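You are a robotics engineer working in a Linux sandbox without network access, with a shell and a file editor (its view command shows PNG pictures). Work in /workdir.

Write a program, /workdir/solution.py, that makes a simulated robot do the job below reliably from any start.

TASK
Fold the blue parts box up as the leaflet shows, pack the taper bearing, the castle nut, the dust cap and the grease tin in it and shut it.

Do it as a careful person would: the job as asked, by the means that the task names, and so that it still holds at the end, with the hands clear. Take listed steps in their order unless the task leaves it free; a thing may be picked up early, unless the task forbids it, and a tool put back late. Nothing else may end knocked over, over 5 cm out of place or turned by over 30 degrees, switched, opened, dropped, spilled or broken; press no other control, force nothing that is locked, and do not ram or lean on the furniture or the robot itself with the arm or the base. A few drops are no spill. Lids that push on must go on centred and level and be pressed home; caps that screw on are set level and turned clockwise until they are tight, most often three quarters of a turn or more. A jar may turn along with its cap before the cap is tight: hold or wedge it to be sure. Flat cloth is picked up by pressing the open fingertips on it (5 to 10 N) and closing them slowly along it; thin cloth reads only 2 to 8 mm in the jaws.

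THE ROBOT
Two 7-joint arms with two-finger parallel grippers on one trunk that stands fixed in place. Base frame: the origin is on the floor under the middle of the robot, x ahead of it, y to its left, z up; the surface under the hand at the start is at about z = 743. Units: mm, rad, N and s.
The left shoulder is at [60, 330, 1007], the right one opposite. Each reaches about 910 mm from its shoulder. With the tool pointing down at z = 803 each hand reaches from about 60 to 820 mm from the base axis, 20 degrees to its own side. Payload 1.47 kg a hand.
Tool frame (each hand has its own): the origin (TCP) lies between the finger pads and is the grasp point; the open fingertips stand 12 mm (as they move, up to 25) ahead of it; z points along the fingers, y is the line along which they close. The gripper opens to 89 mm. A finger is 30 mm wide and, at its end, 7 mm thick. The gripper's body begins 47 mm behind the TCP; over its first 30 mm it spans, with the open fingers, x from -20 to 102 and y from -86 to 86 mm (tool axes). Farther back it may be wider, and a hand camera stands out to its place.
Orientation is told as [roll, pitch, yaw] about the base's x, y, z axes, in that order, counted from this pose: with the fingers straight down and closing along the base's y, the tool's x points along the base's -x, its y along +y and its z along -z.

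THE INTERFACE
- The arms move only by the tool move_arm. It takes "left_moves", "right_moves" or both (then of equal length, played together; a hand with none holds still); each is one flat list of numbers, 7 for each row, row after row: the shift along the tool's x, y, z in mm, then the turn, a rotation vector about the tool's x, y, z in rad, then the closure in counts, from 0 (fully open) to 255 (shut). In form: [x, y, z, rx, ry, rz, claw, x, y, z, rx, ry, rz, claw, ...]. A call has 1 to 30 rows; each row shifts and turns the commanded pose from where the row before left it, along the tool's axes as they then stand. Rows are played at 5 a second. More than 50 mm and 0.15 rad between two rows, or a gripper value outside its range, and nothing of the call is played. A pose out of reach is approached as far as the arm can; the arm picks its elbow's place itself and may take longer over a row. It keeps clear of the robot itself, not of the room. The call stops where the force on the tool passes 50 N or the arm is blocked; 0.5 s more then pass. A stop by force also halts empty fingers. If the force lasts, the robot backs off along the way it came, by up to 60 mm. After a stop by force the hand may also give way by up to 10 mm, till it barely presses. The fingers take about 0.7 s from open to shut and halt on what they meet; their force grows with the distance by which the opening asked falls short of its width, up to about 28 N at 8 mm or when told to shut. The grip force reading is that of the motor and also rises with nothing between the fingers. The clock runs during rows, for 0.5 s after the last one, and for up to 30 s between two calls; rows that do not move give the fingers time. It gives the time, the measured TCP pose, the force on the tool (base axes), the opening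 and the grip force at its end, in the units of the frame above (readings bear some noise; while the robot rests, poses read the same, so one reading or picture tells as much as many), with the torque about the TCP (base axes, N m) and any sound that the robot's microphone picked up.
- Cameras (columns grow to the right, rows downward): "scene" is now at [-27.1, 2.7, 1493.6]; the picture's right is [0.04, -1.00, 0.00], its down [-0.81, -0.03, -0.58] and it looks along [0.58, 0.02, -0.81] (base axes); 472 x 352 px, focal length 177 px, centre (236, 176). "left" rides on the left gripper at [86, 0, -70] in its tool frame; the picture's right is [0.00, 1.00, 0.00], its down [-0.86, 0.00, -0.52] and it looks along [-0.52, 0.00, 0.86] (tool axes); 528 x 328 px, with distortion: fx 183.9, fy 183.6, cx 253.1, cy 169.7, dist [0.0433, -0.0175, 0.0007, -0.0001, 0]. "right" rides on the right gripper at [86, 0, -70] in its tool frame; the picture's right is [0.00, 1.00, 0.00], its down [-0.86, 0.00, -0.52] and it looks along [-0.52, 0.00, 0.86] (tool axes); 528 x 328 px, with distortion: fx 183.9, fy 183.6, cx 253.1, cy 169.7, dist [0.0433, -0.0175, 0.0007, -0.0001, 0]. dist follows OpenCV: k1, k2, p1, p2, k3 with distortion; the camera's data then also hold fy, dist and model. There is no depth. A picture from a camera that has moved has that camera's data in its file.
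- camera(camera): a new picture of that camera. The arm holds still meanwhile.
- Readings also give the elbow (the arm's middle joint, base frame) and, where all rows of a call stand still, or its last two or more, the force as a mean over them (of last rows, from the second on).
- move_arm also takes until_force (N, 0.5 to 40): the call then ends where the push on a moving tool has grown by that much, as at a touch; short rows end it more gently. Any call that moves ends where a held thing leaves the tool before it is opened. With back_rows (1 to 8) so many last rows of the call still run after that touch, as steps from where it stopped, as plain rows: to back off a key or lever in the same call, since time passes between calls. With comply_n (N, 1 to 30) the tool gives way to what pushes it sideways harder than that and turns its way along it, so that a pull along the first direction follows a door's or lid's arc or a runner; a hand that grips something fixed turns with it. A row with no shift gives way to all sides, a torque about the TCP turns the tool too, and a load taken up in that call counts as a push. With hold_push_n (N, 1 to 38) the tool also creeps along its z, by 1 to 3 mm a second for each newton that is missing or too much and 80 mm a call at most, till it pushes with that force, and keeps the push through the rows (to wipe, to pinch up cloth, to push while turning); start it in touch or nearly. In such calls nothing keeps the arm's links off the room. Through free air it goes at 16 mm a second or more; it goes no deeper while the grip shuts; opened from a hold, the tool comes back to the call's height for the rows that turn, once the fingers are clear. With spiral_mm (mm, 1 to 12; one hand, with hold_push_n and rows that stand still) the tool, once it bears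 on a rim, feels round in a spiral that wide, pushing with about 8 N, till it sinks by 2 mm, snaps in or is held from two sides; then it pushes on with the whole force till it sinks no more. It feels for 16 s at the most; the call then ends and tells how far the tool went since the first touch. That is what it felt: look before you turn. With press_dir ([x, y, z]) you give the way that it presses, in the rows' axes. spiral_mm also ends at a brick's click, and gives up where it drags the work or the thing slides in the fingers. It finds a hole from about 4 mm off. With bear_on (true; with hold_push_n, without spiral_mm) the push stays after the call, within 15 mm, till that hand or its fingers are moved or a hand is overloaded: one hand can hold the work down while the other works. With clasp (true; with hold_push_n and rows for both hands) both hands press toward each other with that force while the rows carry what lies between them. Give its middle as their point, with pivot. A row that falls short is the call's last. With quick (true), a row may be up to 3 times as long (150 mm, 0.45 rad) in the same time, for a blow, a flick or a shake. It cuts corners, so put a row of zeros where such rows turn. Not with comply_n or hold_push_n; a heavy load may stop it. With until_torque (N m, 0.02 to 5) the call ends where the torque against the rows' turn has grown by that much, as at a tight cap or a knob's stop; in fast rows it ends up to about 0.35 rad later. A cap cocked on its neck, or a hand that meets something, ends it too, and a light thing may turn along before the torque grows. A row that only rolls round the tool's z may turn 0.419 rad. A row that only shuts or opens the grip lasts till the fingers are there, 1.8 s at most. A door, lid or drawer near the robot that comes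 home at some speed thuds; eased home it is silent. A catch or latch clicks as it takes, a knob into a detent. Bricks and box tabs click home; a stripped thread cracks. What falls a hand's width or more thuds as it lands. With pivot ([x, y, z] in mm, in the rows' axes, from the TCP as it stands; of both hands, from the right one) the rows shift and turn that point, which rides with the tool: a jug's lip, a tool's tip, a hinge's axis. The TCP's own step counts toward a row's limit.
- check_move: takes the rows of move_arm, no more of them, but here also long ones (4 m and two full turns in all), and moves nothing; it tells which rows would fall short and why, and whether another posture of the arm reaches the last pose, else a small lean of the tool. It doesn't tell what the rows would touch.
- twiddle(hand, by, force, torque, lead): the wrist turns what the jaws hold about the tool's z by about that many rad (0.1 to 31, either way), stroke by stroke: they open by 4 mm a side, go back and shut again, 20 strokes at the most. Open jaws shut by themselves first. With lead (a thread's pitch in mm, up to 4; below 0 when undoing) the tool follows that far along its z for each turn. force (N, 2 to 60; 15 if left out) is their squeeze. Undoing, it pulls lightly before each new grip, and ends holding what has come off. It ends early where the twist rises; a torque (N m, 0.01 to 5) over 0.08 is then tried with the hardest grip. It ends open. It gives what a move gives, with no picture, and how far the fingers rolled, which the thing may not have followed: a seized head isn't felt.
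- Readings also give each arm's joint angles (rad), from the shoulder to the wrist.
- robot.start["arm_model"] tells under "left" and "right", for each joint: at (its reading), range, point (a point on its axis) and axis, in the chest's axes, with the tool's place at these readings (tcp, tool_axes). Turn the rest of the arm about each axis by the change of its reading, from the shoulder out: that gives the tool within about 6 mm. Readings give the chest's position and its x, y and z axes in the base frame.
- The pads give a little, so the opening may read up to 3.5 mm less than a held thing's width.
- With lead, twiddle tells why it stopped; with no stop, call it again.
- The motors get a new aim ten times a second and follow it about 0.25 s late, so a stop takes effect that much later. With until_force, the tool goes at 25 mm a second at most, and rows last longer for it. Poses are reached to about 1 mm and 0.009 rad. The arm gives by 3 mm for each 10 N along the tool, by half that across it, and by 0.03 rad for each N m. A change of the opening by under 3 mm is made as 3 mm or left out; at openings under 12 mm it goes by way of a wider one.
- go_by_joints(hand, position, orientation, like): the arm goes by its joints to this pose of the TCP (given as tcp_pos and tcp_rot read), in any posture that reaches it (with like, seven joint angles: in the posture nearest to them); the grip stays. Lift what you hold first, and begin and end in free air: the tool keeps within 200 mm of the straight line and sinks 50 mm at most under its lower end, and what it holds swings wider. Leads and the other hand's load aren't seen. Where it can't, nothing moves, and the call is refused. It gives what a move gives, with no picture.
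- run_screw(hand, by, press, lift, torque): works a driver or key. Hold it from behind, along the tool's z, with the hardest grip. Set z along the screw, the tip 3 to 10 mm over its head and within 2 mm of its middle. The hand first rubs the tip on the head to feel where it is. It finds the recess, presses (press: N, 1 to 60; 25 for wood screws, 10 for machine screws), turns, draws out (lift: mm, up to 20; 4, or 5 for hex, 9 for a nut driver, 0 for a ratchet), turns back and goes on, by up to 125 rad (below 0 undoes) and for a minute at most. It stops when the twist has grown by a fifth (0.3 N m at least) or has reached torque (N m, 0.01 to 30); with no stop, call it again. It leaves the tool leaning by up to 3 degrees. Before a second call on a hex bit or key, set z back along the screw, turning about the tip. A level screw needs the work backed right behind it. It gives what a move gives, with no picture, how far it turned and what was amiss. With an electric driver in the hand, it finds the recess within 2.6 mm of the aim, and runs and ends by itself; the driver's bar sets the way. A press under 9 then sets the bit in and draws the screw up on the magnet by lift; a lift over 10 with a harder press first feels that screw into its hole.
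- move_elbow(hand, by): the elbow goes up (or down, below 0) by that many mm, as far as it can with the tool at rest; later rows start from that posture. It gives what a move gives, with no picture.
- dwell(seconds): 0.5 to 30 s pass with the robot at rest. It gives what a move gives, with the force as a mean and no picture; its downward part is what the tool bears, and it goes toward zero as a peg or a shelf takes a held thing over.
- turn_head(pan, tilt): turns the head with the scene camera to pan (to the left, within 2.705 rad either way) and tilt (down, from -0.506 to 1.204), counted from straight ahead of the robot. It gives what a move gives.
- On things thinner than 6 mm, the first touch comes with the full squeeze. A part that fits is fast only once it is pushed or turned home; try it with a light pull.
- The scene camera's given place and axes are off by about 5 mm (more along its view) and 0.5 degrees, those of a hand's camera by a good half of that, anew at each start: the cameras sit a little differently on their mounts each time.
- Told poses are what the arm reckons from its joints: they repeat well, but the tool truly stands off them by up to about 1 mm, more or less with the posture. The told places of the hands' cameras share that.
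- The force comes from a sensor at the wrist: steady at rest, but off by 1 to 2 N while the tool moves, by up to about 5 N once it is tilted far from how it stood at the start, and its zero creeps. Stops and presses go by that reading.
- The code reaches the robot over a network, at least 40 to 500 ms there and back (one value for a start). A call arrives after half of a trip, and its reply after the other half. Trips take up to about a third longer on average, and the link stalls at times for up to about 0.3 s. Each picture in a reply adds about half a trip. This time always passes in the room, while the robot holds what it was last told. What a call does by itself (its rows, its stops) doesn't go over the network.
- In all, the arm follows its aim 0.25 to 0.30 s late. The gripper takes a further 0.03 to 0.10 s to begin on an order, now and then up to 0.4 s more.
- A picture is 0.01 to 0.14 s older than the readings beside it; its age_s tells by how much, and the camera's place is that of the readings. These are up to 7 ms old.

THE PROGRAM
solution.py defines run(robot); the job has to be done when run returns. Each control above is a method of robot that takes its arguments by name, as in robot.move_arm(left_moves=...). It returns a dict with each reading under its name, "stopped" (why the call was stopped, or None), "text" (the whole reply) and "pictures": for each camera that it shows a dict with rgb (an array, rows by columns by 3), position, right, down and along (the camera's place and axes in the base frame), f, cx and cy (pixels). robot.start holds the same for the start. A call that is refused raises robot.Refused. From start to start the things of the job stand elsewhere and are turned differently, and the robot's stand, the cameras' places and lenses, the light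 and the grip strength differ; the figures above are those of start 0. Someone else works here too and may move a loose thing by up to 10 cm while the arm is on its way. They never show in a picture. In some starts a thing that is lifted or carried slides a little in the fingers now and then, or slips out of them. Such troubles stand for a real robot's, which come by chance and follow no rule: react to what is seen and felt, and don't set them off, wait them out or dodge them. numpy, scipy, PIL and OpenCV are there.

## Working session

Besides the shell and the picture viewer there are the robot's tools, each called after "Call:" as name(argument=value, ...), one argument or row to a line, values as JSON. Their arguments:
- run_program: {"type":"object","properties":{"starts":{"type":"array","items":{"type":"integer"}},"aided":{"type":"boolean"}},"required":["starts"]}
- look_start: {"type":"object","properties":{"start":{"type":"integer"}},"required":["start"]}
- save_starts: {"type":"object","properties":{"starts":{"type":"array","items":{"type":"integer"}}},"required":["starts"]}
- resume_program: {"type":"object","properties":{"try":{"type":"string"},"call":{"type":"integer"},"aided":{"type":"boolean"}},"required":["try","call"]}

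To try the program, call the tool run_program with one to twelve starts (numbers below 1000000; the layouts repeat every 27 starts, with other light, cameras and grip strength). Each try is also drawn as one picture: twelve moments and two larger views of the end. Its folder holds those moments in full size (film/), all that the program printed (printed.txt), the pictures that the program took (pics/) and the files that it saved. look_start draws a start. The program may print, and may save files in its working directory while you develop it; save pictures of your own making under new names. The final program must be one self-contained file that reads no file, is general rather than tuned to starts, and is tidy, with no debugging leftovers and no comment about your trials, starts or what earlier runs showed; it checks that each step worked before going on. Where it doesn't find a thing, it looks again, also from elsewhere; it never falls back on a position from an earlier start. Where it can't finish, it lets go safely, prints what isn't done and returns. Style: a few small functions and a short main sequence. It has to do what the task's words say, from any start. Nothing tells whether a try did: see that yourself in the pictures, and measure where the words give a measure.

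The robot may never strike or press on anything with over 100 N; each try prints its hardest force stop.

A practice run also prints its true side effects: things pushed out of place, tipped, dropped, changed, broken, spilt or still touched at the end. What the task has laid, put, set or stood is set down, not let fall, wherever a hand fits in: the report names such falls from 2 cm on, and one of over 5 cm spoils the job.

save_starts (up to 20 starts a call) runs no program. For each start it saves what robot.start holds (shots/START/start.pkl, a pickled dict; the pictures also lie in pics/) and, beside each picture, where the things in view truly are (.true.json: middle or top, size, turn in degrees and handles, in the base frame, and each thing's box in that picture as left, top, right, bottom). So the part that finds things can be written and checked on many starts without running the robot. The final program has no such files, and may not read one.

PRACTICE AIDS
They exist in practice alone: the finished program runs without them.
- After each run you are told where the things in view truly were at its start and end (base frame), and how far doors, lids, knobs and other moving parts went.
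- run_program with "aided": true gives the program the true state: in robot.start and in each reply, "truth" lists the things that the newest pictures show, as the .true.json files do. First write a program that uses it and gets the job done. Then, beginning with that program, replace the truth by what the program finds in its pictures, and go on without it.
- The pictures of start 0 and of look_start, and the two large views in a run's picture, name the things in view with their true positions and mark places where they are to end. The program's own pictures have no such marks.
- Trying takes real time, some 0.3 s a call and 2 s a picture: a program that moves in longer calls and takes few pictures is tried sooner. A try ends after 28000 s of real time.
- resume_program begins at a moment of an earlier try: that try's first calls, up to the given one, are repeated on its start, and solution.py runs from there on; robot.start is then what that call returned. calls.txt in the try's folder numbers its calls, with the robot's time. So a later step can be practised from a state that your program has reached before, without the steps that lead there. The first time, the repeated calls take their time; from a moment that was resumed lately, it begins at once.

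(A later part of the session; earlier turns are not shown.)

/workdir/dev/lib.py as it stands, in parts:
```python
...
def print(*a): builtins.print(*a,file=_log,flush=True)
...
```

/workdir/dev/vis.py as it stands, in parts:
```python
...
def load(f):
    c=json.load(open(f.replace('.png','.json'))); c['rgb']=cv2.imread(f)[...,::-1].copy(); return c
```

```bash
cd /workdir && cat src/f_fold.py
```

```text
# ---------------------------------------------------------------- folding the tray

HOLD = 36       # N with which a hand pins the floor down
SET_TIME = 5    # s for which a fold is held beyond its angle, as the card springs back by 40 %


def hold(bot, side, u, v, lean=0):
    """Pins the floor to the table with the shut fingertips."""
    axes = tool(AHEAD, lean * side)
    bot.go(side, At(vec(u, v, 70), axes, 0), At(vec(u, v, 10), step=12))
    if not bot.touch(side, vec(u, v, -5)):
        raise Failed("felt no floor")
    press = axes.T @ bot.give(side, -W)
    bot.go(side, *[bot.aim(side)] * 7, hold_push_n=HOLD, bear_on=True, press_dir=list(press / np.linalg.norm(press)))


def unhold(bot, side):
    bot.go(side, At(bot.aim(side).tip + bot.give(side, HOLD * W) + 6 * W, step=8))
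    bot.settle(side, 1)
    bot.rise(side, 70)


def pry(bot, side, crease, out, length, bearing, top, push, lift):
    """Bends a flat flap up by the friction of a finger pad on its edge; tells whether the pad held."""
    start = crease + (length - 22) * out
    bot.go(side, At(start + 60 * W, tool(bearing, *5 * out[:2]), 60), At(start + 10 * W, step=12))
    bot.touch(side, start)
    level = max(bot.tip(side)[2], 3) * W
    if level[2] > 6.5 or not bot.touch(side, start - 22 * out + level - 0.5 * W, 6, 1):
        return False
    edge = bot.tip(side) * (1, 1, 0) + level

    def at(angle):
        c, s = cos_sin(angle)
        along, across = c * out + s * W, c * W - s * out
        give = bot.give(side, lift * min(1, angle / 20) * across - push * along) * (1, 1, min(1, angle / 12))
        return At(edge + length * (along - out) + give)

    bot.go(side, At(edge - 1.5 * W), At(at(0).tip - 1.5 * W, step=2))
    bot.go(side, *map(at, range(0, top + 1, 3)))
    pressed, end = bot.force(side), bot.aim(side).tip
    bot.go(side, At(end + 12 * out, step=3), At(end + 45 * out, step=8))
    return np.linalg.norm(pressed - bot.force(side)) > 4


@retried
def fold_side(bot, side):
    out, crease = side * U, side * HALF_U * U

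    def at(angle):
        c, s = cos_sin(angle)
        if angle <= 90:
            return At(crease + (9 + WALL * c + 1.5 * s) * out + max(2.5, WALL * s - 5 * c - 12.5) * W)
        give = bot.give(side, np.interp(angle, [135, 147], [4, 22]) * (c * W - s * out))
        return At(crease + (7 + 33 * c + 1.5 * s) * out + (1.5 + 33 * s - 1.5 * c) * W + give)

    if bot.state["side", side] > 18 or pry(bot, side, crease, out, WALL, AHEAD, top=54, push=14, lift=4.5):
        bot.go(side, *[At(crease + 62 * out + 60 * W, tool(AHEAD), 0)] * 3, At(crease + 56 * out + 3 * W, step=12))
        bot.go(side, *map(at, range(15, 136, 6)), *map(at, range(138, 157, 2)))
        bot.wait(SET_TIME)
        bot.go(side, *map(at, range(152, 74, -7)))
    bot.rise(side, 110, OPEN)
    return look(bot, {("side", side): 82, ("ear", side, FRONT): -41, ("ear", side, BACK): -41})[0] > 65


@retried
def fold_ear(bot, side, end):
    def at(angle):
        c, s = cos_sin(angle)
        along, behind = end * c * V - side * s * U, side * c * U + end * s * V
        corner = (3 * behind).clip(-1, 1) * (12, 15, 0)     # of the finger, which touches the ear
        return At(vec(side * HALF_U, end * EAR_V, np.interp(angle, [-10, 30], [22, 8]))
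                  + (36 + corner @ along) * along + (abs(behind) @ (12, 15, 0) + 1.5) * behind)

    bot.go(side, At(at(-60).tip + 50 * W, tool(AHEAD), 0), At(at(-60).tip, step=12), *map(at, range(-50, 151, 10)))
    bot.wait(SET_TIME)
    bot.go(side, *map(at, range(140, 69, -10)), At(at(70).tip + 55 * W), At(vec(150 * side, 30 * end, 100), gap=OPEN))
    return look(bot, {("ear", side, end): 83, ("side", side): 88})[0] > 62


def raise_front(bot):
    """Lifts the three strips of the front wall together and curls the inner one in over the ears."""
    def arc(radius, dv, dw, angles):
        return [(dv - HALF_V - radius * c, dw + 1.5 + radius * s) for c, s in map(cos_sin, angles)]

    def path(points, step):
        return [At(vec(25, v, w), tool(OUTWARD[RIGHT], 8), 0, step) for v, w in points]

    bot.go(RIGHT, *path([(-180, 70)] * 3, 30), *path([(-180, 5)], 12))
    bot.go(RIGHT, *path(arc(80, -12, -22, np.linspace(18, 65, 12)) + arc(68, -10, -5, np.linspace(65, 90, 6))
                        + arc(66, -8, 0, np.linspace(95, 110, 6)), 6))
    bot.go(RIGHT, *path([(-45, 60), (-42, 55), (-36, 50), (-28, 44), (-28, 34), (-29, 20), (-30, 12), (-33, 7),
                         (-37, 5), (-41, 4), (-45, 3)], 3))
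    bot.wait(SET_TIME)
    bot.go(RIGHT, *path([(-30, 12)], 4), *path([(-28, 100)], 25))


def lock_front(bot):
    """Squeezes the doubled front wall flat and presses its tabs home in the floor."""
    def at(v, w, gap, lean=0, step=4):
        c, s = cos_sin(lean)
        return At(vec(20, v + c * gap / 2, w + s * gap / 2), tool(OUTWARD[RIGHT], 0, -lean), gap, step)

    bot.go(RIGHT, at(-115, 90, 86, 25, 30), at(-115, 60, 86, 25, 15), at(-112, 22, 86, 25, 10))
    bot.go(RIGHT, at(-90, 31, 86, 25), *[at(-72, 35, gap, 25) for gap in (86, 78, 70, 62, 54, 46, 40)],
           at(-74, 36, 40, 10), at(-75, 32, 40), at(-75, 22, 36), at(-75, 14, 32), at(-75, 8, 28), at(-75, 6, 24))
    for v, gap in ((-74, 18), (-74, 12), (-68, 0)):
        bot.go(RIGHT, at(v, 6, gap))
    flat = 7 < bot.grip(RIGHT) < 12
    bot.go(RIGHT, *[at(-88, 6, 40)] * 3, at(-88, 70, 40, step=15))
    if flat:
        bot.go(RIGHT, *[at(-68, 60, 0, step=10)] * 4, at(-68, 52, 0))
        bot.touch(RIGHT, vec(20, -68, 38), 4, 2)
        top = bot.tip(RIGHT)
        bot.go(RIGHT, *[At(top + bot.give(RIGHT, -36 * W), step=2)] * 3, At(top, step=5), At(top + 25 * W))
    return flat


@retried
def fold_front_wall(bot):
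    if bot.state["front"] < 35:
        if bot.state["front"] + bot.state["rim"] > 18 or pry(
                bot, RIGHT, vec(25, -117, 0), -V, 46, OUTWARD[RIGHT], top=75, push=13, lift=6):
            raise_front(bot)
        bot.rise(RIGHT, 120, OPEN)
        if look(bot, dict(front=52, rim=57, inner=34))[0] < 35:
            return False
    flat = lock_front(bot)
    bot.rise(RIGHT, 130, OPEN)
    walls = {(part, side, *end): 90 for side in HAND for part, *end in (["side"], ["ear", FRONT])}
    bot.state.update(walls, rim=90, inner=90)
    return look(bot, dict(front=90))[0] > 78 and flat and bot.clicks > 0


def take_wall(bot, side, u=62, lean=0):
    """Holds the tray by its front wall."""
    place = vec(u * side, -EAR_V, 12)
    bot.go(side, At(place + 65 * W, tool(OUTWARD[side], lean * side), 40), At(place, step=10))
    if not 7 < bot.grip(side) < 13:
        raise Failed("missed the front wall")
    bot.go(side, At(place - 2 * W))


def leave_wall(bot, side):
    tip = bot.tip(side)
    bot.go(side, *[At(tip, gap=40)] * 3, At(tip + 70 * W, step=20), At(tip + vec(90 * side, 0, 120)))


def fold_tray(bot):
    """The leaflet's steps 2 to 5: sides, front ears, front wall and inner wall."""
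    hold(bot, LEFT, -60, 0)
    look(bot)
    fold_side(bot, RIGHT)
    unhold(bot, LEFT)
    bot.go(LEFT, At(vec(-150, 0, 90)))
    hold(bot, RIGHT, 60, 0)
    look(bot)
    fold_side(bot, LEFT)
    fold_ear(bot, LEFT, FRONT)
    unhold(bot, RIGHT)
    bot.go(RIGHT, At(vec(150, -30, 100)))
    hold(bot, LEFT, -55, 25, lean=15)
    look(bot)
    fold_ear(bot, RIGHT, FRONT)
    fold_front_wall(bot)
    unhold(bot, LEFT)
    rest(bot, LEFT, RIGHT)


def fold_back_ears(bot):
    """Step 6, after drawing the tray nearer to the robot."""
    look(bot)
    take_wall(bot, RIGHT)
    slide(bot, RIGHT, way_to(bot.state, best_place(bot, bot.state, -100)))
    look(bot)
    fold_ear(bot, LEFT, BACK)
    leave_wall(bot, RIGHT)
    take_wall(bot, LEFT)
    look(bot)
    fold_ear(bot, RIGHT, BACK)


# ---------------------------------------------------------------- folding the lid

BACK_CREASE = vec(0, HALF_V, CARD / 2)
UPRIGHT_V = 73      # where the lid stands while its flaps are folded


def on_back(u, length, angle):
    """A point on the back wall and the lid beyond it, raised by that angle."""
    c, s = cos_sin(angle)
    return BACK_CREASE + vec(u, length * c, length * s)


def wing_grip(side):
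    return At(vec(124 * side, UPRIGHT_V, 131), tool(INWARD[side], 30 * side))


def check_card(bot, side, what):
    if not 1.5 < bot.gap(side) < 6:
        raise Failed(f"missed {what}")


def reach_in(bot, side, at, what):
    """Comes in along the fingers and pinches the card."""
    bot.jump(side, At(at.tip - 100 * at.axes[:, 2], at.axes))
    bot.go(side, *[At(at.tip - 75 * at.axes[:, 2], gap=50)] * 2, At(at.tip, step=12))
    bot.grip(side)
    check_card(bot, side, what)


def draw_out(bot, side, gap=22):
    at = bot.aim(side)
    bot.go(side, *[At(at.tip, gap=gap)] * 4, At(at.tip - 60 * at.axes[:, 2], step=12))


def raise_lid(bot):
    """Step 7. The left hand tips the tray, so that a right finger gets under the lid and stands it up."""
    def under(angle):
        return on_back(130, 125, angle) - vec(0, 43, 40 * cos_sin(angle)[0])

    wall, pivot = bot.aim(LEFT), vec(0, -73, 0)
    bot.go(RIGHT, At(vec(185, 135, 100), wing_grip(RIGHT).axes, 88))
    bot.go(LEFT, *[swung(wall, pivot, U, angle) for angle in np.linspace(0, 17, 10)])
    bot.go(RIGHT, At(vec(170, 135, 36), step=12), At(vec(130, 135, 36), step=6))
    bot.move({LEFT: [swung(wall, pivot, U, angle) for angle in np.linspace(17, -1, 12)],
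              RIGHT: [At(tip) for tip in np.linspace(vec(130, 135, 36), under(45), 12)]})
    bot.go(RIGHT, *[At(under(angle)) for angle in np.linspace(45, 100, 14)])
    bot.wait(3)
    bot.go(RIGHT, *[At(wing_grip(RIGHT).tip - 0.47 * gap * V, gap=gap) for gap in (75, 62, 44, 26, 13, 0, 0, 0)])
    check_card(bot, RIGHT, "the lid")
    bot.state["back"] = 89


def fold_wing(bot, side):
    """Turns the pinched wing in, then squeezes it against the lid so that it stays square."""
    def turned(angles):
        return [swung(wing_grip(side), vec(WING_U * side, UPRIGHT_V, 0), -side * W, angle) for angle in angles]

    def astride(u, behind, gap, up=0, step=40):
        return At(vec(u * side, UPRIGHT_V + behind - gap / 2, 128 + up), tool(INWARD[side], 45 * side), gap, step)

    bot.go(side, *turned(np.linspace(0, 105, 16)))
    bot.wait(3)
    bot.go(side, *turned(np.linspace(105, 60, 7)))
    draw_out(bot, side)
    bot.go(side, astride(165, 4.5, 30, 25), astride(140, 4.5, 30), astride(80, 4.5, 30, step=4))
    bot.go(side, *[astride(80, 1.5, gap) for gap in (26, 22, 18, 14, 14)])
    bot.wait(SET_TIME)
    bot.go(side, *[astride(80, 3, gap) for gap in (22, 32, 42, 52, 52)], astride(135, 3, 52, 20, 10),
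           astride(170, 3, 52, 70))
    bot.jump(side, At(vec(190 * side, -60, 170), tool(OUTWARD[side], 20 * side)))
    if not 70 < look(bot, {("wing", side): 94})[0] < 120:
        raise Failed("a wing of the lid did not stay folded")


def fold_tuck(bot):
    """Slides the right hand up from the lid to the tuck and bends that while laying the lid back."""
    grip, tip = At(on_back(45, 188, 89), tool(OUTWARD[RIGHT], 0, 1)), bot.aim(RIGHT).tip

    def at(lid, tuck):
        return swung(swung(grip, on_back(0, WALL + LID, 89), U, tuck), BACK_CREASE, U, lid - 89)

    bot.go(RIGHT, *[At(tip - gap / 2 * V, gap=gap) for gap in (4, 8, 14, 14)])
    bot.go(RIGHT, At(grip.tip - 6 * V, grip.axes, step=6), *[At(grip.tip - gap / 2 * V, gap=gap) for gap in (8, 0, 0, 0)])
    check_card(bot, RIGHT, "the tuck")
    bot.go(RIGHT, *[at(89 - 39 * share, 90 * share) for share in np.linspace(0, 1, 20)])
    bot.wait(3)
    bot.go(RIGHT, *[at(50, tuck) for tuck in np.linspace(90, 52, 7)])
    draw_out(bot, RIGHT)


def fold_lid_flaps(bot):
    """Step 8: one hand holds the lid upright while the other folds a wing; then the tuck."""
    def take_top(side):
        reach_in(bot, side, At(vec(55 * side, UPRIGHT_V, 166), tool(OUTWARD[side], 20 * side)), "the lid")

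    leave_wall(bot, LEFT)
    look(bot)
    bot.go(LEFT, At(vec(-160, -30, 260)))
    take_top(LEFT)
    fold_wing(bot, RIGHT)
    bot.go(RIGHT, At(vec(160, -30, 260)))
    take_top(RIGHT)
    draw_out(bot, LEFT, 30)
    bot.go(LEFT, At(vec(-180, 60, 250)))
    reach_in(bot, LEFT, wing_grip(LEFT), "the left wing")
    fold_wing(bot, LEFT)
    take_wall(bot, LEFT, u=70, lean=15)
    fold_tuck(bot)
    leave_wall(bot, LEFT)
    bot.go(RIGHT, At(bot.aim(RIGHT).tip + vec(120, -60, 10)))
    rest(bot, LEFT, RIGHT)
    if look(bot, OPEN_LID)[2] < 30:
        raise Failed("the tuck did not stay folded")


# ---------------------------------------------------------------- packing and shutting

OPEN_LID = dict(back=43, lid=0, tuck=49)
PLACES = [vec(45 * side, 25 * end, 0) for end in (BACK, FRONT) for side in HAND]


def free_places(bot):
    """The places in the tray at which the hand cameras see no part."""
    R, t = box_frame(bot.state)
    views = bot.pictures("left", "right")
    spot = np.mgrid[-12:13:3, -12:13:3, 12:13].T.reshape(1, -1, 3)
    return [place for place in PLACES for cam in [views[int(place[0] > 0)]]
            if (sample(blueness(cam["rgb"]), project(cam, bot.state, (place + spot) @ R.T + t)) > 0.15).mean() > 0.7]


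def put_in(bot, side, places):
    """Carries the held part low to the box, over its side wall and onto the nearest of these places."""
    axes = bot.aim(side).axes
    axes = turn(W, AHEAD - np.degrees(np.arctan2(axes[1, 0], axes[0, 0]))) @ axes
    place = max(places, key=lambda place: side * place[0])
    bot.rise(side, 62)
    bot.go(side, At(vec(170 * side, place[1], 62), axes, step=30), At(place + 62 * W, step=30))
    if holds_part(bot, side):
        look(bot)
        bot.go(side, At(place + 62 * W), At(place + 30 * W, step=12))
        set_down(bot, side, CARD)
    bot.go(side, At(vec(130 * side, -20, 130)))


def pack(bot):
    places = PLACES
    for _ in range(10):
        part, *others = sorted(loose_parts(bot, len(places)), key=lambda part: abs(bot.local(part)[0]))
        side = pick_up(bot, part, others)
        if side:
            put_in(bot, side, places)
            bot.move({side: [At(vec(70 * side, -10, 170), tool(OUTWARD[side], 5 * side), OPEN)] for side in HAND})
            look(bot)
            places = free_places(bot)
        if not places:
            return
    raise Failed("could not get all the parts into the box")


def on_lid(angle, length):
    """A point on the outside of the lid while that stands open by this angle over the upright back wall."""
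    c, s = cos_sin(angle)
    return vec(25, HALF_V - length * c + 1.5 * s, 1.5 + WALL + length * s + 1.5 * c)


def rear_finger(point, lean, gap, step=6):
    """The waypoint that puts the right hand's rear fingertip there."""
    c, s = cos_sin(lean)
    return At(point - gap / 2 * vec(0, c, s), tool(OUTWARD[RIGHT], 0, -lean), gap, step)


def both_fingers(rear, front):
    _, dv, dw = rear - front
    return rear_finger(rear, np.degrees(np.arctan2(dw, dv)), np.hypot(dv, dw), 3)


def pull_lid_over(bot):
    """Hooks a right finger behind the lid and draws it over, with a left finger as a stop in front."""
    def hook(angle):
        behind, lean = np.interp(angle, [43, 70], [12, 2]), np.interp(angle, [43, 70], [12, 3])
        return rear_finger(on_back(25, WALL + LID + 1.5, angle) + vec(0, behind, -13), lean, 60)

    def lower(angles):
        path = [rear_finger(on_lid(angle, np.interp(angle, [20, 60, 90], [104, 100, 118])), 0, 66) for angle in angles]
        return bot.go(RIGHT, *path, until_force=15)

    start = bot.state["back"] + 0.75 * bot.state["lid"]
    bot.go(LEFT, At(vec(-70, -100, 100), tool(OUTWARD[LEFT], -30, -15), 0), At(vec(-15, -92, 34), step=12),
           At(vec(-15, -82, 34), step=4))
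    tip, axes = hook(start)[:2]
    bot.go(RIGHT, At(tip + vec(40, -90, 80), axes, 60), At(tip + 62 * W), At(tip + 12 * V, step=12))
    bot.go(RIGHT, *map(hook, np.linspace(start, 85, 14)))
    free = lower(np.linspace(90, 45, 11))
    bot.go(LEFT, At(vec(-160, -110, 70)), At(vec(-170, 30, 110), tool(OUTWARD[LEFT], -30, 8), OPEN))
    return free and lower(np.linspace(45, 21, 11))


def tuck_in(bot):
    """Bends the tuck in behind the front wall and presses the lid home, with a left finger as a stop behind."""
    def tuck(share):
        lid = 21 - 2 * share
        c, s = cos_sin(49 + 42 * share - lid)
        return on_lid(lid, 101) + 5 * share * V, on_lid(lid, LID) + vec(0, 5 * share - 26 * c - 1.5 * s - 0.5, 1.5 * c - 26 * s - 1.4)

    bot.go(LEFT, At(vec(-160, 105, 70), gap=0), At(vec(-20, 105, 60)), At(vec(-15, 100, 22), step=10),
           At(vec(-15, 84, 22), step=4))
    bot.go(RIGHT, *[both_fingers(*tuck(share)) for share in np.linspace(-0.1, 1, 14)])
    entered = bot.go(RIGHT, both_fingers(on_lid(13.5, 101) + 5 * V, vec(*tuck(1)[1][:2], 50)), until_force=10)
    if entered:
        bot.go(RIGHT, *[rear_finger(on_lid(13.5 - 3 * share, 101) + 5 * V, 27 - 27 * share, 42 + 28 * share)
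                        for share in np.linspace(0, 1, 6)])
        bot.go(RIGHT, rear_finger(on_lid(-4, 101) + 5 * V, 0, 70, 3), until_force=10)
        bot.wait(2 * SET_TIME)
    bot.go(LEFT, At(vec(-15, 100, 30), step=8), At(vec(-170, 100, 70)))
    bot.go(RIGHT, At(bot.aim(RIGHT).tip + 50 * W, step=3))


@retried
def shut_lid(bot):
    """Step 9."""
    rest(bot, LEFT, RIGHT)
    look(bot, OPEN_LID)
    if pull_lid_over(bot):
        look(bot, dict(back=90, lid=69))
        tuck_in(bot)
    rest(bot, LEFT, RIGHT)
    bot.wait(SET_TIME)
    bot.state["tuck"] = 88
    back, lid = look(bot, dict(back=88, lid=92))
    return back > 80 and back + lid > 174


# ---------------------------------------------------------------- the job

def let_go(bot):
    """Opens the hands, after lowering a part that they may hold, and lifts them clear."""
    for side in HAND:
        try:
            if 20 < bot.gap(side) < 60 and bot.aims[side][2] == 0:
                set_down(bot, side, 0)
            draw_out(bot, side, max(bot.gap(side), 25))
            bot.rise(side, 230)
        except (Failed, bot.robot.Refused) as error:
            print(f"The {HAND[side]} hand may not be clear: {error}.")


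def run(robot):
    bot = Bot(robot)
    steps = [find_box, make_room, fold_tray, fold_back_ears, raise_lid, fold_lid_flaps, pack, shut_lid]
    for done, step in enumerate(steps):
        try:
            step(bot)
        except (Failed, robot.Refused) as error:
            print(f"Stopped: {error}. Not done:", ", ".join(step.__name__.replace("_", " ") for step in steps[done:]))
            return let_go(bot)
    print("The box is folded, packed and shut.")
```

```bash
cd /workdir && cut -c1-170 runs/043_start5/log.txt | sed -n '1,140p' | tail -85; cat runs/043_start5/printed.txt
```

```text
 .64 100s pick_up:657 r [-257.9   33.6   95.1] F[ 0. -0.  0.] g88.9 
parts [ 632. -219.]cap5
 .66 101s pick_up:662 r [-263.    38.7   37.6] F[-0. -0.  0.] g76.0 
 .67 104s pick_up:663 r [-262.8   38.5    4.7] F[-0. -0.  0.] g76.0 
 .68 105s pick_up:665 r [-262.9   38.5    6.7] F[-0. -0. -0.] g50.9 
 .69 106s pick_up:666 r [-263.    38.4   30.9] F[-0. -0. -0.] g50.9 
 .70 108s park:692 r [-333.    34.3   30.7] F[-0. -0. -0.] g50.9 
 .71 111s set_down:677 r [-333.2   34.3    3.4] F[-0. -0.  0.] g50.9 
 .72 113s set_down:679 r [-332.7   35.2   70.1] F[ 0. -0. -0.] g60.4 
 .73 114s survey:550 l [444.  -86.6 284.5] F[-0.  0. -0.] g88.5 
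 .74 115s survey:551 l [444.  -86.6 284.4] F[-0.  0. -0.] g88.5 
 .75 117s survey:550 r [-332.5   35.3  200.5] F[-0. -0.  0.] g88.9 
 .76 118s survey:551 r [-397.   332.3  283.8] F[-0. -0. -0.] g88.9 
fit 79 loose_parts n=570 err [-3.3  3. ] -0.5
parts [353. 254.]nut5 [446. 305.]ing5 [ 671. -275.]cap5 [ 757. -166.]tin12
 .80 123s pick_up:657 r [-267.6  -81.3   93.7] F[-0. -0.  0.] g88.9 
parts [ 744. -179.]tin6
 .82 125s pick_up:662 r [-275.3  -79.2   37.3] F[-0. -0.  0.] g76.4 
 .83 127s pick_up:663 r [-275.6  -78.9    5.2] F[-0. -0.  0.] g76.4 
 .84 129s pick_up:665 r [-275.3  -78.9    6.2] F[-0. -0.  0.] g49.8 
 .85 130s pick_up:666 r [-276.3  -78.6   30.7] F[ 0. -0.  0.] g49.8 
 .86 133s park:692 r [-419.5   45.3   31.2] F[-0.  0. -0.] g49.8 
 .87 136s set_down:677 r [-419.7   44.6    5.5] F[-0. -0.  0.] g49.8 
 .88 138s set_down:679 r [-419.7   45.6   69.5] F[-0. -0.  0.] g58.5 
 .89 139s survey:550 l [443.9 -86.7 284.3] F[0. 0. 0.] g88.5 
 .90 140s survey:551 l [443.9 -86.7 284.3] F[-0.  0.  0.] g88.5 
 .91 142s survey:550 r [-420.5   45.   199.3] F[-0. -0. -0.] g88.9 
 .92 143s survey:551 r [-396.7  332.3  283.8] F[ 0. -0. -0.] g88.9 
fit 95 loose_parts n=569 err [-3.2  3. ] -0.5
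parts [352. 254.]nut5 [446. 305.]ing5 [ 711. -358.]tin9 [ 671. -276.]cap4
 .96 150s press_blank:580 l [-0.6 48.1 25.5] F[0. 0. 0.] g76.4 
 .97 155s press_blank:581 l [-1.4 48.   3.4] F[0. 0. 2.] g74.5 
 .98 161s slide:730 l [-15.4  12.6   3.3] F[1. 2. 7.] g74.9 
 .99 162s make_room:760 l [-0.8 46.8 25.3] F[ 0.  0. -0.] g74.1 OFF[ 0.6 -1.2 -4.7] 
 .100 164s survey:550 l [  0.   47.8 196.7] F[ 1.  0. -0.] g86.6 
 .101 166s survey:551 l [ -54.2 -265.7  283. ] F[ 0.  0. -0.] g86.6 
 .102 167s survey:550 r [256.8 473.7 283.7] F[-0.  0. -0.] g88.9 
 .103 169s survey:551 r [147.2 361.5 284. ] F[-1.  0. -0.] g88.9 
fit 106 make_room n=612 err [-2.8  1.9] -0.0
 .107 177s press_blank:580 l [-0.5 48.5 25.6] F[ 0.  0. -0.] g74.9 
 .108 181s press_blank:581 l [-0.5 48.1  3.2] F[-0. -0.  0.] g75.2 
 .109 188s slide:730 l [-14.8  12.7   3.3] F[ 2. -0.  6.] g76.0 
 .110 189s make_room:760 l [-0.5 48.2 25.8] F[ 0.  0. -0.] g74.9 
 .111 191s survey:550 l [  0.3  48.1 196.5] F[ 0.  1. -1.] g88.9 
 .112 193s survey:551 l [ -62.8 -265.5  283.8] F[0. 0. 0.] g88.9 
 .113 194s survey:550 r [159.5 355.3 284. ] F[-1.  0. -1.] g88.9 
 .114 195s survey:551 r [159.5 355.3 284. ] F[-1.  0. -0.] g88.9 
fit 117 make_room n=625 err [-2.8  2. ] 0.3
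 .118 203s press_blank:580 l [-0.1 47.8 24.5] F[-0. -0.  0.] g74.1 
 .119 207s press_blank:581 l [-0.5 48.2  3.6] F[-0.  0.  0.] g74.1 
 .120 213s slide:730 l [-15.6  12.6   3.2] F[ 0. -0.  7.] g75.2 
 .121 214s make_room:760 l [-0.1 47.9 24. ] F[-0.  0.  0.] g74.1 OFF[ 0.4 -0.3 -6. ] 
 .122 216s survey:550 l [ -0.6  47.6 195.8] F[-0.  0. -0.] g86.6 
 .123 218s survey:551 l [ -64.8 -267.5  283.3] F[ 0. -0. -0.] g86.6 
 .124 219s survey:550 r [160.7 354.  284. ] F[-0.  0. -0.] g88.9 
 .125 220s survey:551 r [160.6 354.  284. ] F[-0.  0. -0.] g88.9 
fit 128 make_room n=615 err [-3.   2.2] -0.1
 .129 227s press_blank:580 l [-0.4 47.5 25.1] F[0. 0. 0.] g74.9 
 .130 231s press_blank:581 l [-0.3 47.7  3.3] F[0. 0. 0.] g74.9 
 .131 237s slide:730 l [-14.5  12.7   3.2] F[ 1. -1.  6.] g75.6 
 .132 238s make_room:760 l [ 0.1 47.7 25.3] F[ 0. -0. -0.] g74.9 OFF[ 0.4  0.  -4.7] 
 .133 240s survey:550 l [  0.4  46.8 195.4] F[-0. -0. -0.] g87.0 OFF[ 0.6 -0.9 -4.6] 
 .134 243s survey:551 l [ -65.8 -264.8  283.7] F[-0. -0. -0.] g87.0 
 .135 244s survey:550 r [161.7 353.4 284. ] F[-0.  0. -1.] g88.9 
 .136 244s survey:551 r [161.7 353.4 284. ] F[-0.  0. -1.] g88.9 
fit 139 make_room n=613 err [-3.   1.6] -0.5
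 .140 252s press_blank:580 l [-1.4 47.9 24.6] F[-0. -0. -0.] g75.2 
 .141 256s press_blank:581 l [-0.8 47.9  3.4] F[ 0. -0.  0.] g75.2 
 .142 263s slide:730 l [-14.3  11.4   3.2] F[ 0. -1.  5.] g76.0 
 .143 264s make_room:760 l [-0.2 47.5 24.8] F[-0.  0. -0.] g75.2 OFF[ 0.6 -0.5 -5.2] 
 .144 266s survey:550 l [  0.5  47.2 195.9] F[-1.  0. -1.] g86.6 
 .145 268s survey:551 l [ -66.7 -267.3  283.4] F[-0. -0.  0.] g86.6 
 .146 268s survey:550 r [162.7 351.9 284. ] F[-1.  0. -0.] g88.9 
 .147 269s survey:551 r [162.7 351.9 284. ] F[-0.  0. -0.] g88.9 
fit 150 make_room n=614 err [-3.1  2.4] -0.2
 .151 277s press_blank:580 l [-0.7 47.5 24.7] F[-0.  0. -0.] g74.9 
 .152 281s press_blank:581 l [-1.2 47.1  3.3] F[-0. -0.  0.] g74.9 
 .153 287s slide:730 l [-12.6  13.4   3.1] F[ 0. -0.  6.] g75.6 
 .154 288s make_room:760 l [-0.4 46.7 25.8] F[-0. -0.  0.] g74.9 OFF[ 0.8 -0.4 -4.2] 
 .155 290s survey:550 l [ -0.2  46.7 195.6] F[1. 0. 0.] g86.6 
 .156 292s survey:551 l [ -67.7 -268.1  283.7] F[-1. -0. -0.] g86.6 
 .157 293s survey:550 r [165. 350. 284.] F[-0.  1. -0.] g88.9 
 .158 293s survey:551 r [164.9 350.  284. ] F[-0.  0. -0.] g88.9 
fit 161 make_room n=617 err [-3.6  2.1] 0.3
 .162 301s press_blank:580 l [-0.4 48.1 25. ] F[-0.  0. -0.] g74.9 
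Stopped: could not slide the blank into place. Not done: make room, fold tray, fold back ears, raise lid, fold lid flaps, pack, shut lid
```

View /workdir/dev/leaf1.png

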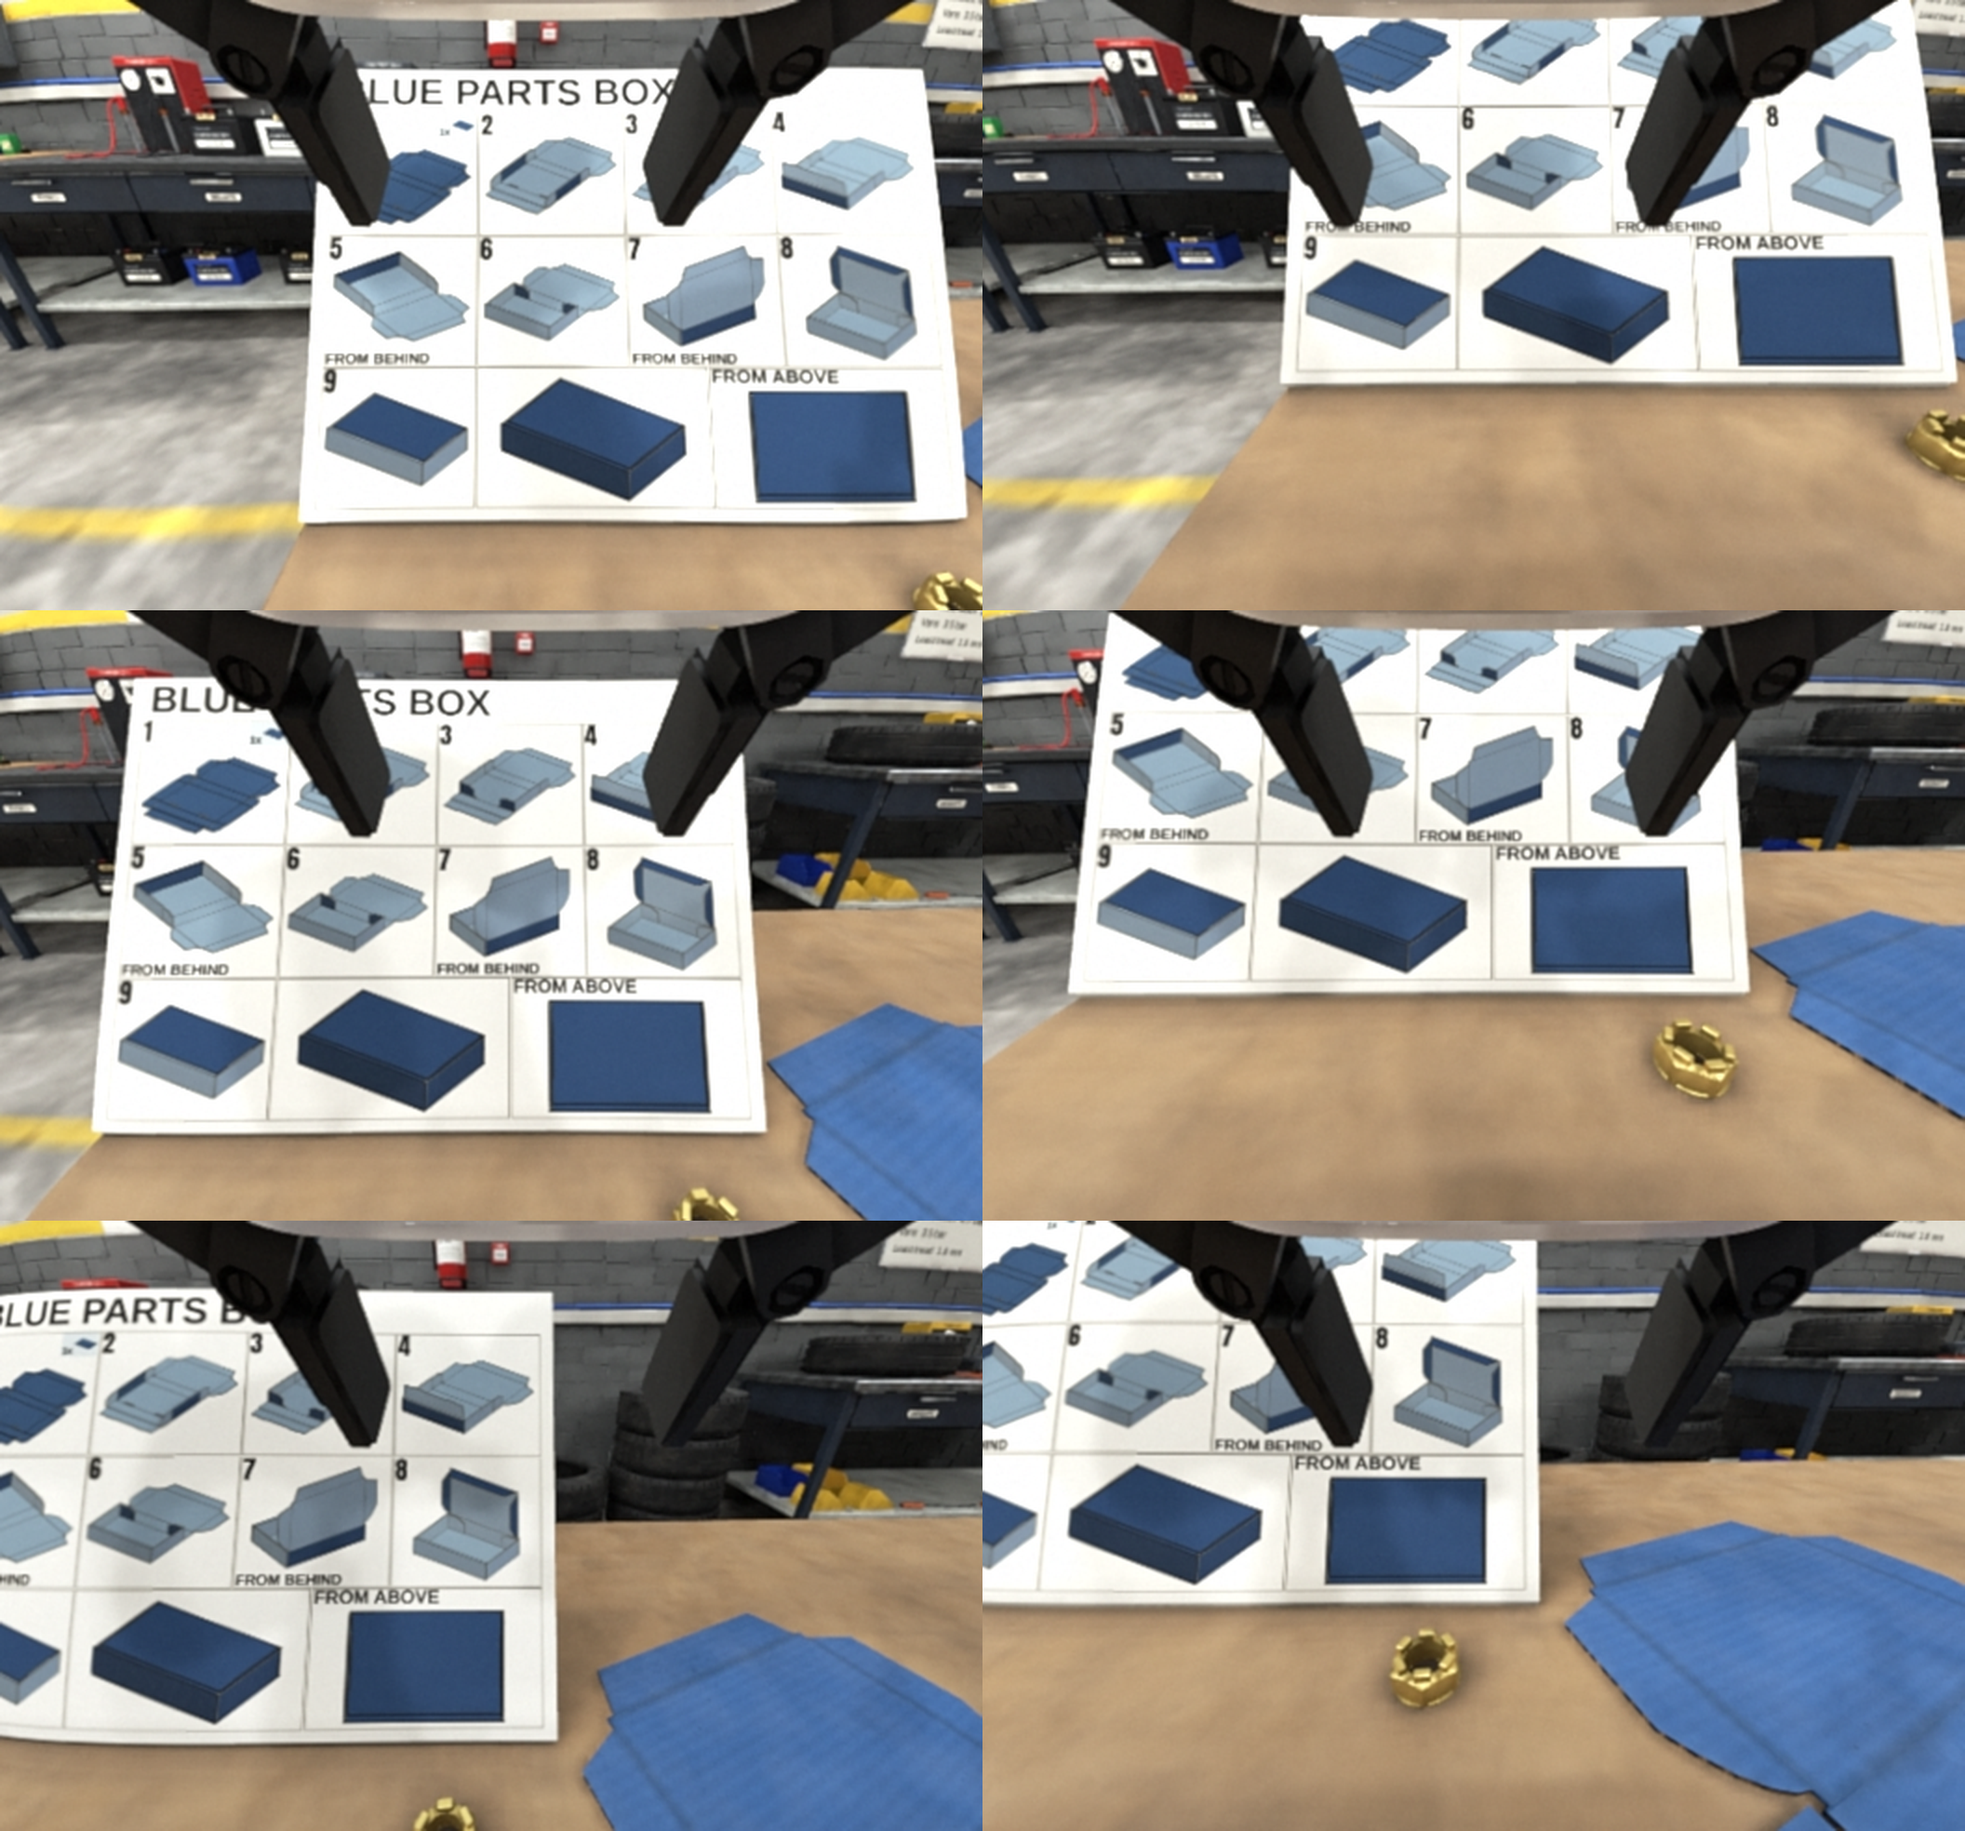

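```bash
cd /workdir && for s in 33 20 26; do echo == $s; grep -E "slide:|make_room|^place|press_blank:581" runs/043_start$s/log.txt | cut -c1-130 | head -22; done; grep -E "^place" runs/043_start5/log.txt
python3 - <<'E'
import pickle
for s in (33,20,26,5):
    f=open(f'/workdir/runs/043_start{s}/views.pkl','rb'); out=[]
    try:
        while True:
            n,v,st,fo,T=pickle.load(f); t=T.get('')
            if n<180 and t: out.append(f"{n}:({t['centre'][0]:.0f},{t['centre'][1]:.0f},{t['yaw']:.0f})")
    except EOFError: pass
    print(s,*out[:14])
E
```

```text
== 33
 .10 22s press_blank:581 l [ 0.3 48.2  5.5] F[ 0. -0.  0.] g76.2 
STEP make_room call 24 t 35.0 cpu 3
place [510, 0, -90]
place [510, 0, -90]
 .65 102s press_blank:581 l [ 0.4 48.2  2.8] F[-0. -0.  0.] g75.5 
 .66 104s slide:730 l [2.3 7.6 2.7] F[0. 1. 6.] g74.2 
 .67 105s make_room:760 l [-0.2 47.8 25.5] F[-0. -0. -1.] g73.6 
fit 74 make_room n=610 err [0.7 0.3] -0.2
place [510, 0, -90]
 .211 403s slide:730 r [ 61.7 -67.1  11.1] F[ 1. -0.  4.] g9.6 
== 20
 .10 25s press_blank:581 r [ 0.1 47.9 -5.5] F[0. 0. 0.] g74.9 
STEP make_room call 24 t 41.8 cpu 2
place [620, -127, -99]
place [560, -30, -93]
 .79 155s press_blank:581 r [-0.1 48.4  2.8] F[ 0. -0.  1.] g74.9 
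 .80 158s slide:730 r [-31.6  81.3   2.8] F[ 2. -2.  7.] g75.5 
 .81 159s make_room:760 r [ 0.4 48.2 25.6] F[ 0. -0.  0.] g74.9 OFF[ 0.5 -0.3 -4.4] 
fit 88 make_room n=613 err [-2.8 -0.7] 0.1
 .90 179s press_blank:581 r [-0.2 48.5  2.7] F[-0. -0.  1.] g75.5 
 .91 181s slide:730 r [-9.8 53.7  2.7] F[ 1. -1.  6.] g75.2 
 .92 182s make_room:760 r [ 0.3 48.4 25.5] F[-0.  0.  0.] g74.2 OFF[ 0.5 -0.1 -4.5] 
fit 99 make_room n=615 err [-2.2 -1.4] -0.1
place [560, -30, -93]
 .236 544s slide:730 r [ -26.1 -125.2   11.5] F[1. 0. 3.] g9.6 
== 26
 .10 23s press_blank:581 r [-0.5 48.3 -0.1] F[-0.  0.  2.] g74.9 
STEP make_room call 24 t 38.5 cpu 3
place [460, -127, -99]
place [445, -105, -99]
 .65 113s press_blank:581 r [ 0.3 47.9  2.9] F[-0.  0.  0.] g75.6 
 .66 116s slide:730 r [ 3.8 62.3  2.9] F[-1. -0.  5.] g75.2 
 .67 117s make_room:760 r [ 0.2 47.2 27.5] F[-0. -0. -0.] g74.9 
fit 74 make_room n=619 err [-1.6  4.4] -0.2
 .76 136s press_blank:581 r [-0.6 48.1  3.1] F[-1. -0.  2.] g74.0 
 .77 138s slide:730 r [ 5.7 61.   2.9] F[-1. -1.  4.] g74.3 
 .78 140s make_room:760 r [ 0.3 48.  27.4] F[-0.  0. -0.] g74.0 
fit 85 make_room n=612 err [-1.1  4.6] -0.0
 .87 158s press_blank:581 r [-0.2 48.3  3.2] F[-1. -0.  1.] g74.9 
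 .88 160s slide:730 r [ 4.  58.7  3. ] F[-1. -0.  6.] g75.6 
 .89 162s make_room:760 r [-0.1 48.7 26. ] F[-0.  0. -0.] g74.9 
fit 96 make_room n=620 err [-1.2  4.5] 0.1
 .98 179s press_blank:581 r [-0.1 49.1  3.1] F[-0.  1.  2.] g74.3 
 .99 182s slide:730 r [ 3.7 57.6  2.8] F[-0. -1.  6.] g74.3 
 .100 183s make_room:760 r [ 0.4 48.6 26.9] F[-0.  1. -0.] g74.0 
fit 107 make_room n=616 err [-1.3  4.5] 0.2
 .109 200s press_blank:581 r [-0.4 48.7  3. ] F[-0.  0.  0.] g75.2 
 .110 203s slide:730 r [ 3.3 58.8  2.9] F[-0.  1.  4.] g75.6 
place [530, 15, -90]
place [510, 0, -90]
33 31:(552,0,-93) 47:(552,0,-93) 63:(552,0,-93) 74:(518,1,-91) 101:(518,1,-91) 106:(518,1,-91) 120:(518,2,-91) 128:(516,2,-91) 142:(516,2,-91) 147:(516,2,-91) 155:(515,1,-91) 160:(514,1,-91) 175:(515,1,-90)
20 31:(584,-159,-94) 38:(584,-159,-94) 54:(584,-159,-94) 61:(584,-159,-94) 77:(584,-159,-94) 88:(614,-136,-96) 99:(618,-130,-97) 126:(618,-130,-97) 131:(619,-130,-97) 145:(618,-129,-97) 153:(617,-128,-97) 167:(616,-129,-96) 172:(616,-129,-96)
26 31:(450,-141,-78) 47:(450,-141,-78) 63:(450,-141,-78) 74:(451,-140,-78) 85:(455,-140,-79) 96:(455,-140,-79) 107:(455,-140,-79) 118:(455,-140,-79) 129:(455,-140,-80) 140:(455,-140,-80) 151:(455,-140,-80)
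5 31:(549,29,116) 47:(549,29,116) 63:(549,29,116) 79:(549,29,116) 95:(549,29,116) 106:(553,29,117) 117:(552,28,118) 128:(552,28,118) 139:(553,27,118) 150:(554,25,119) 161:(556,24,120) 172:(555,24,120)
```

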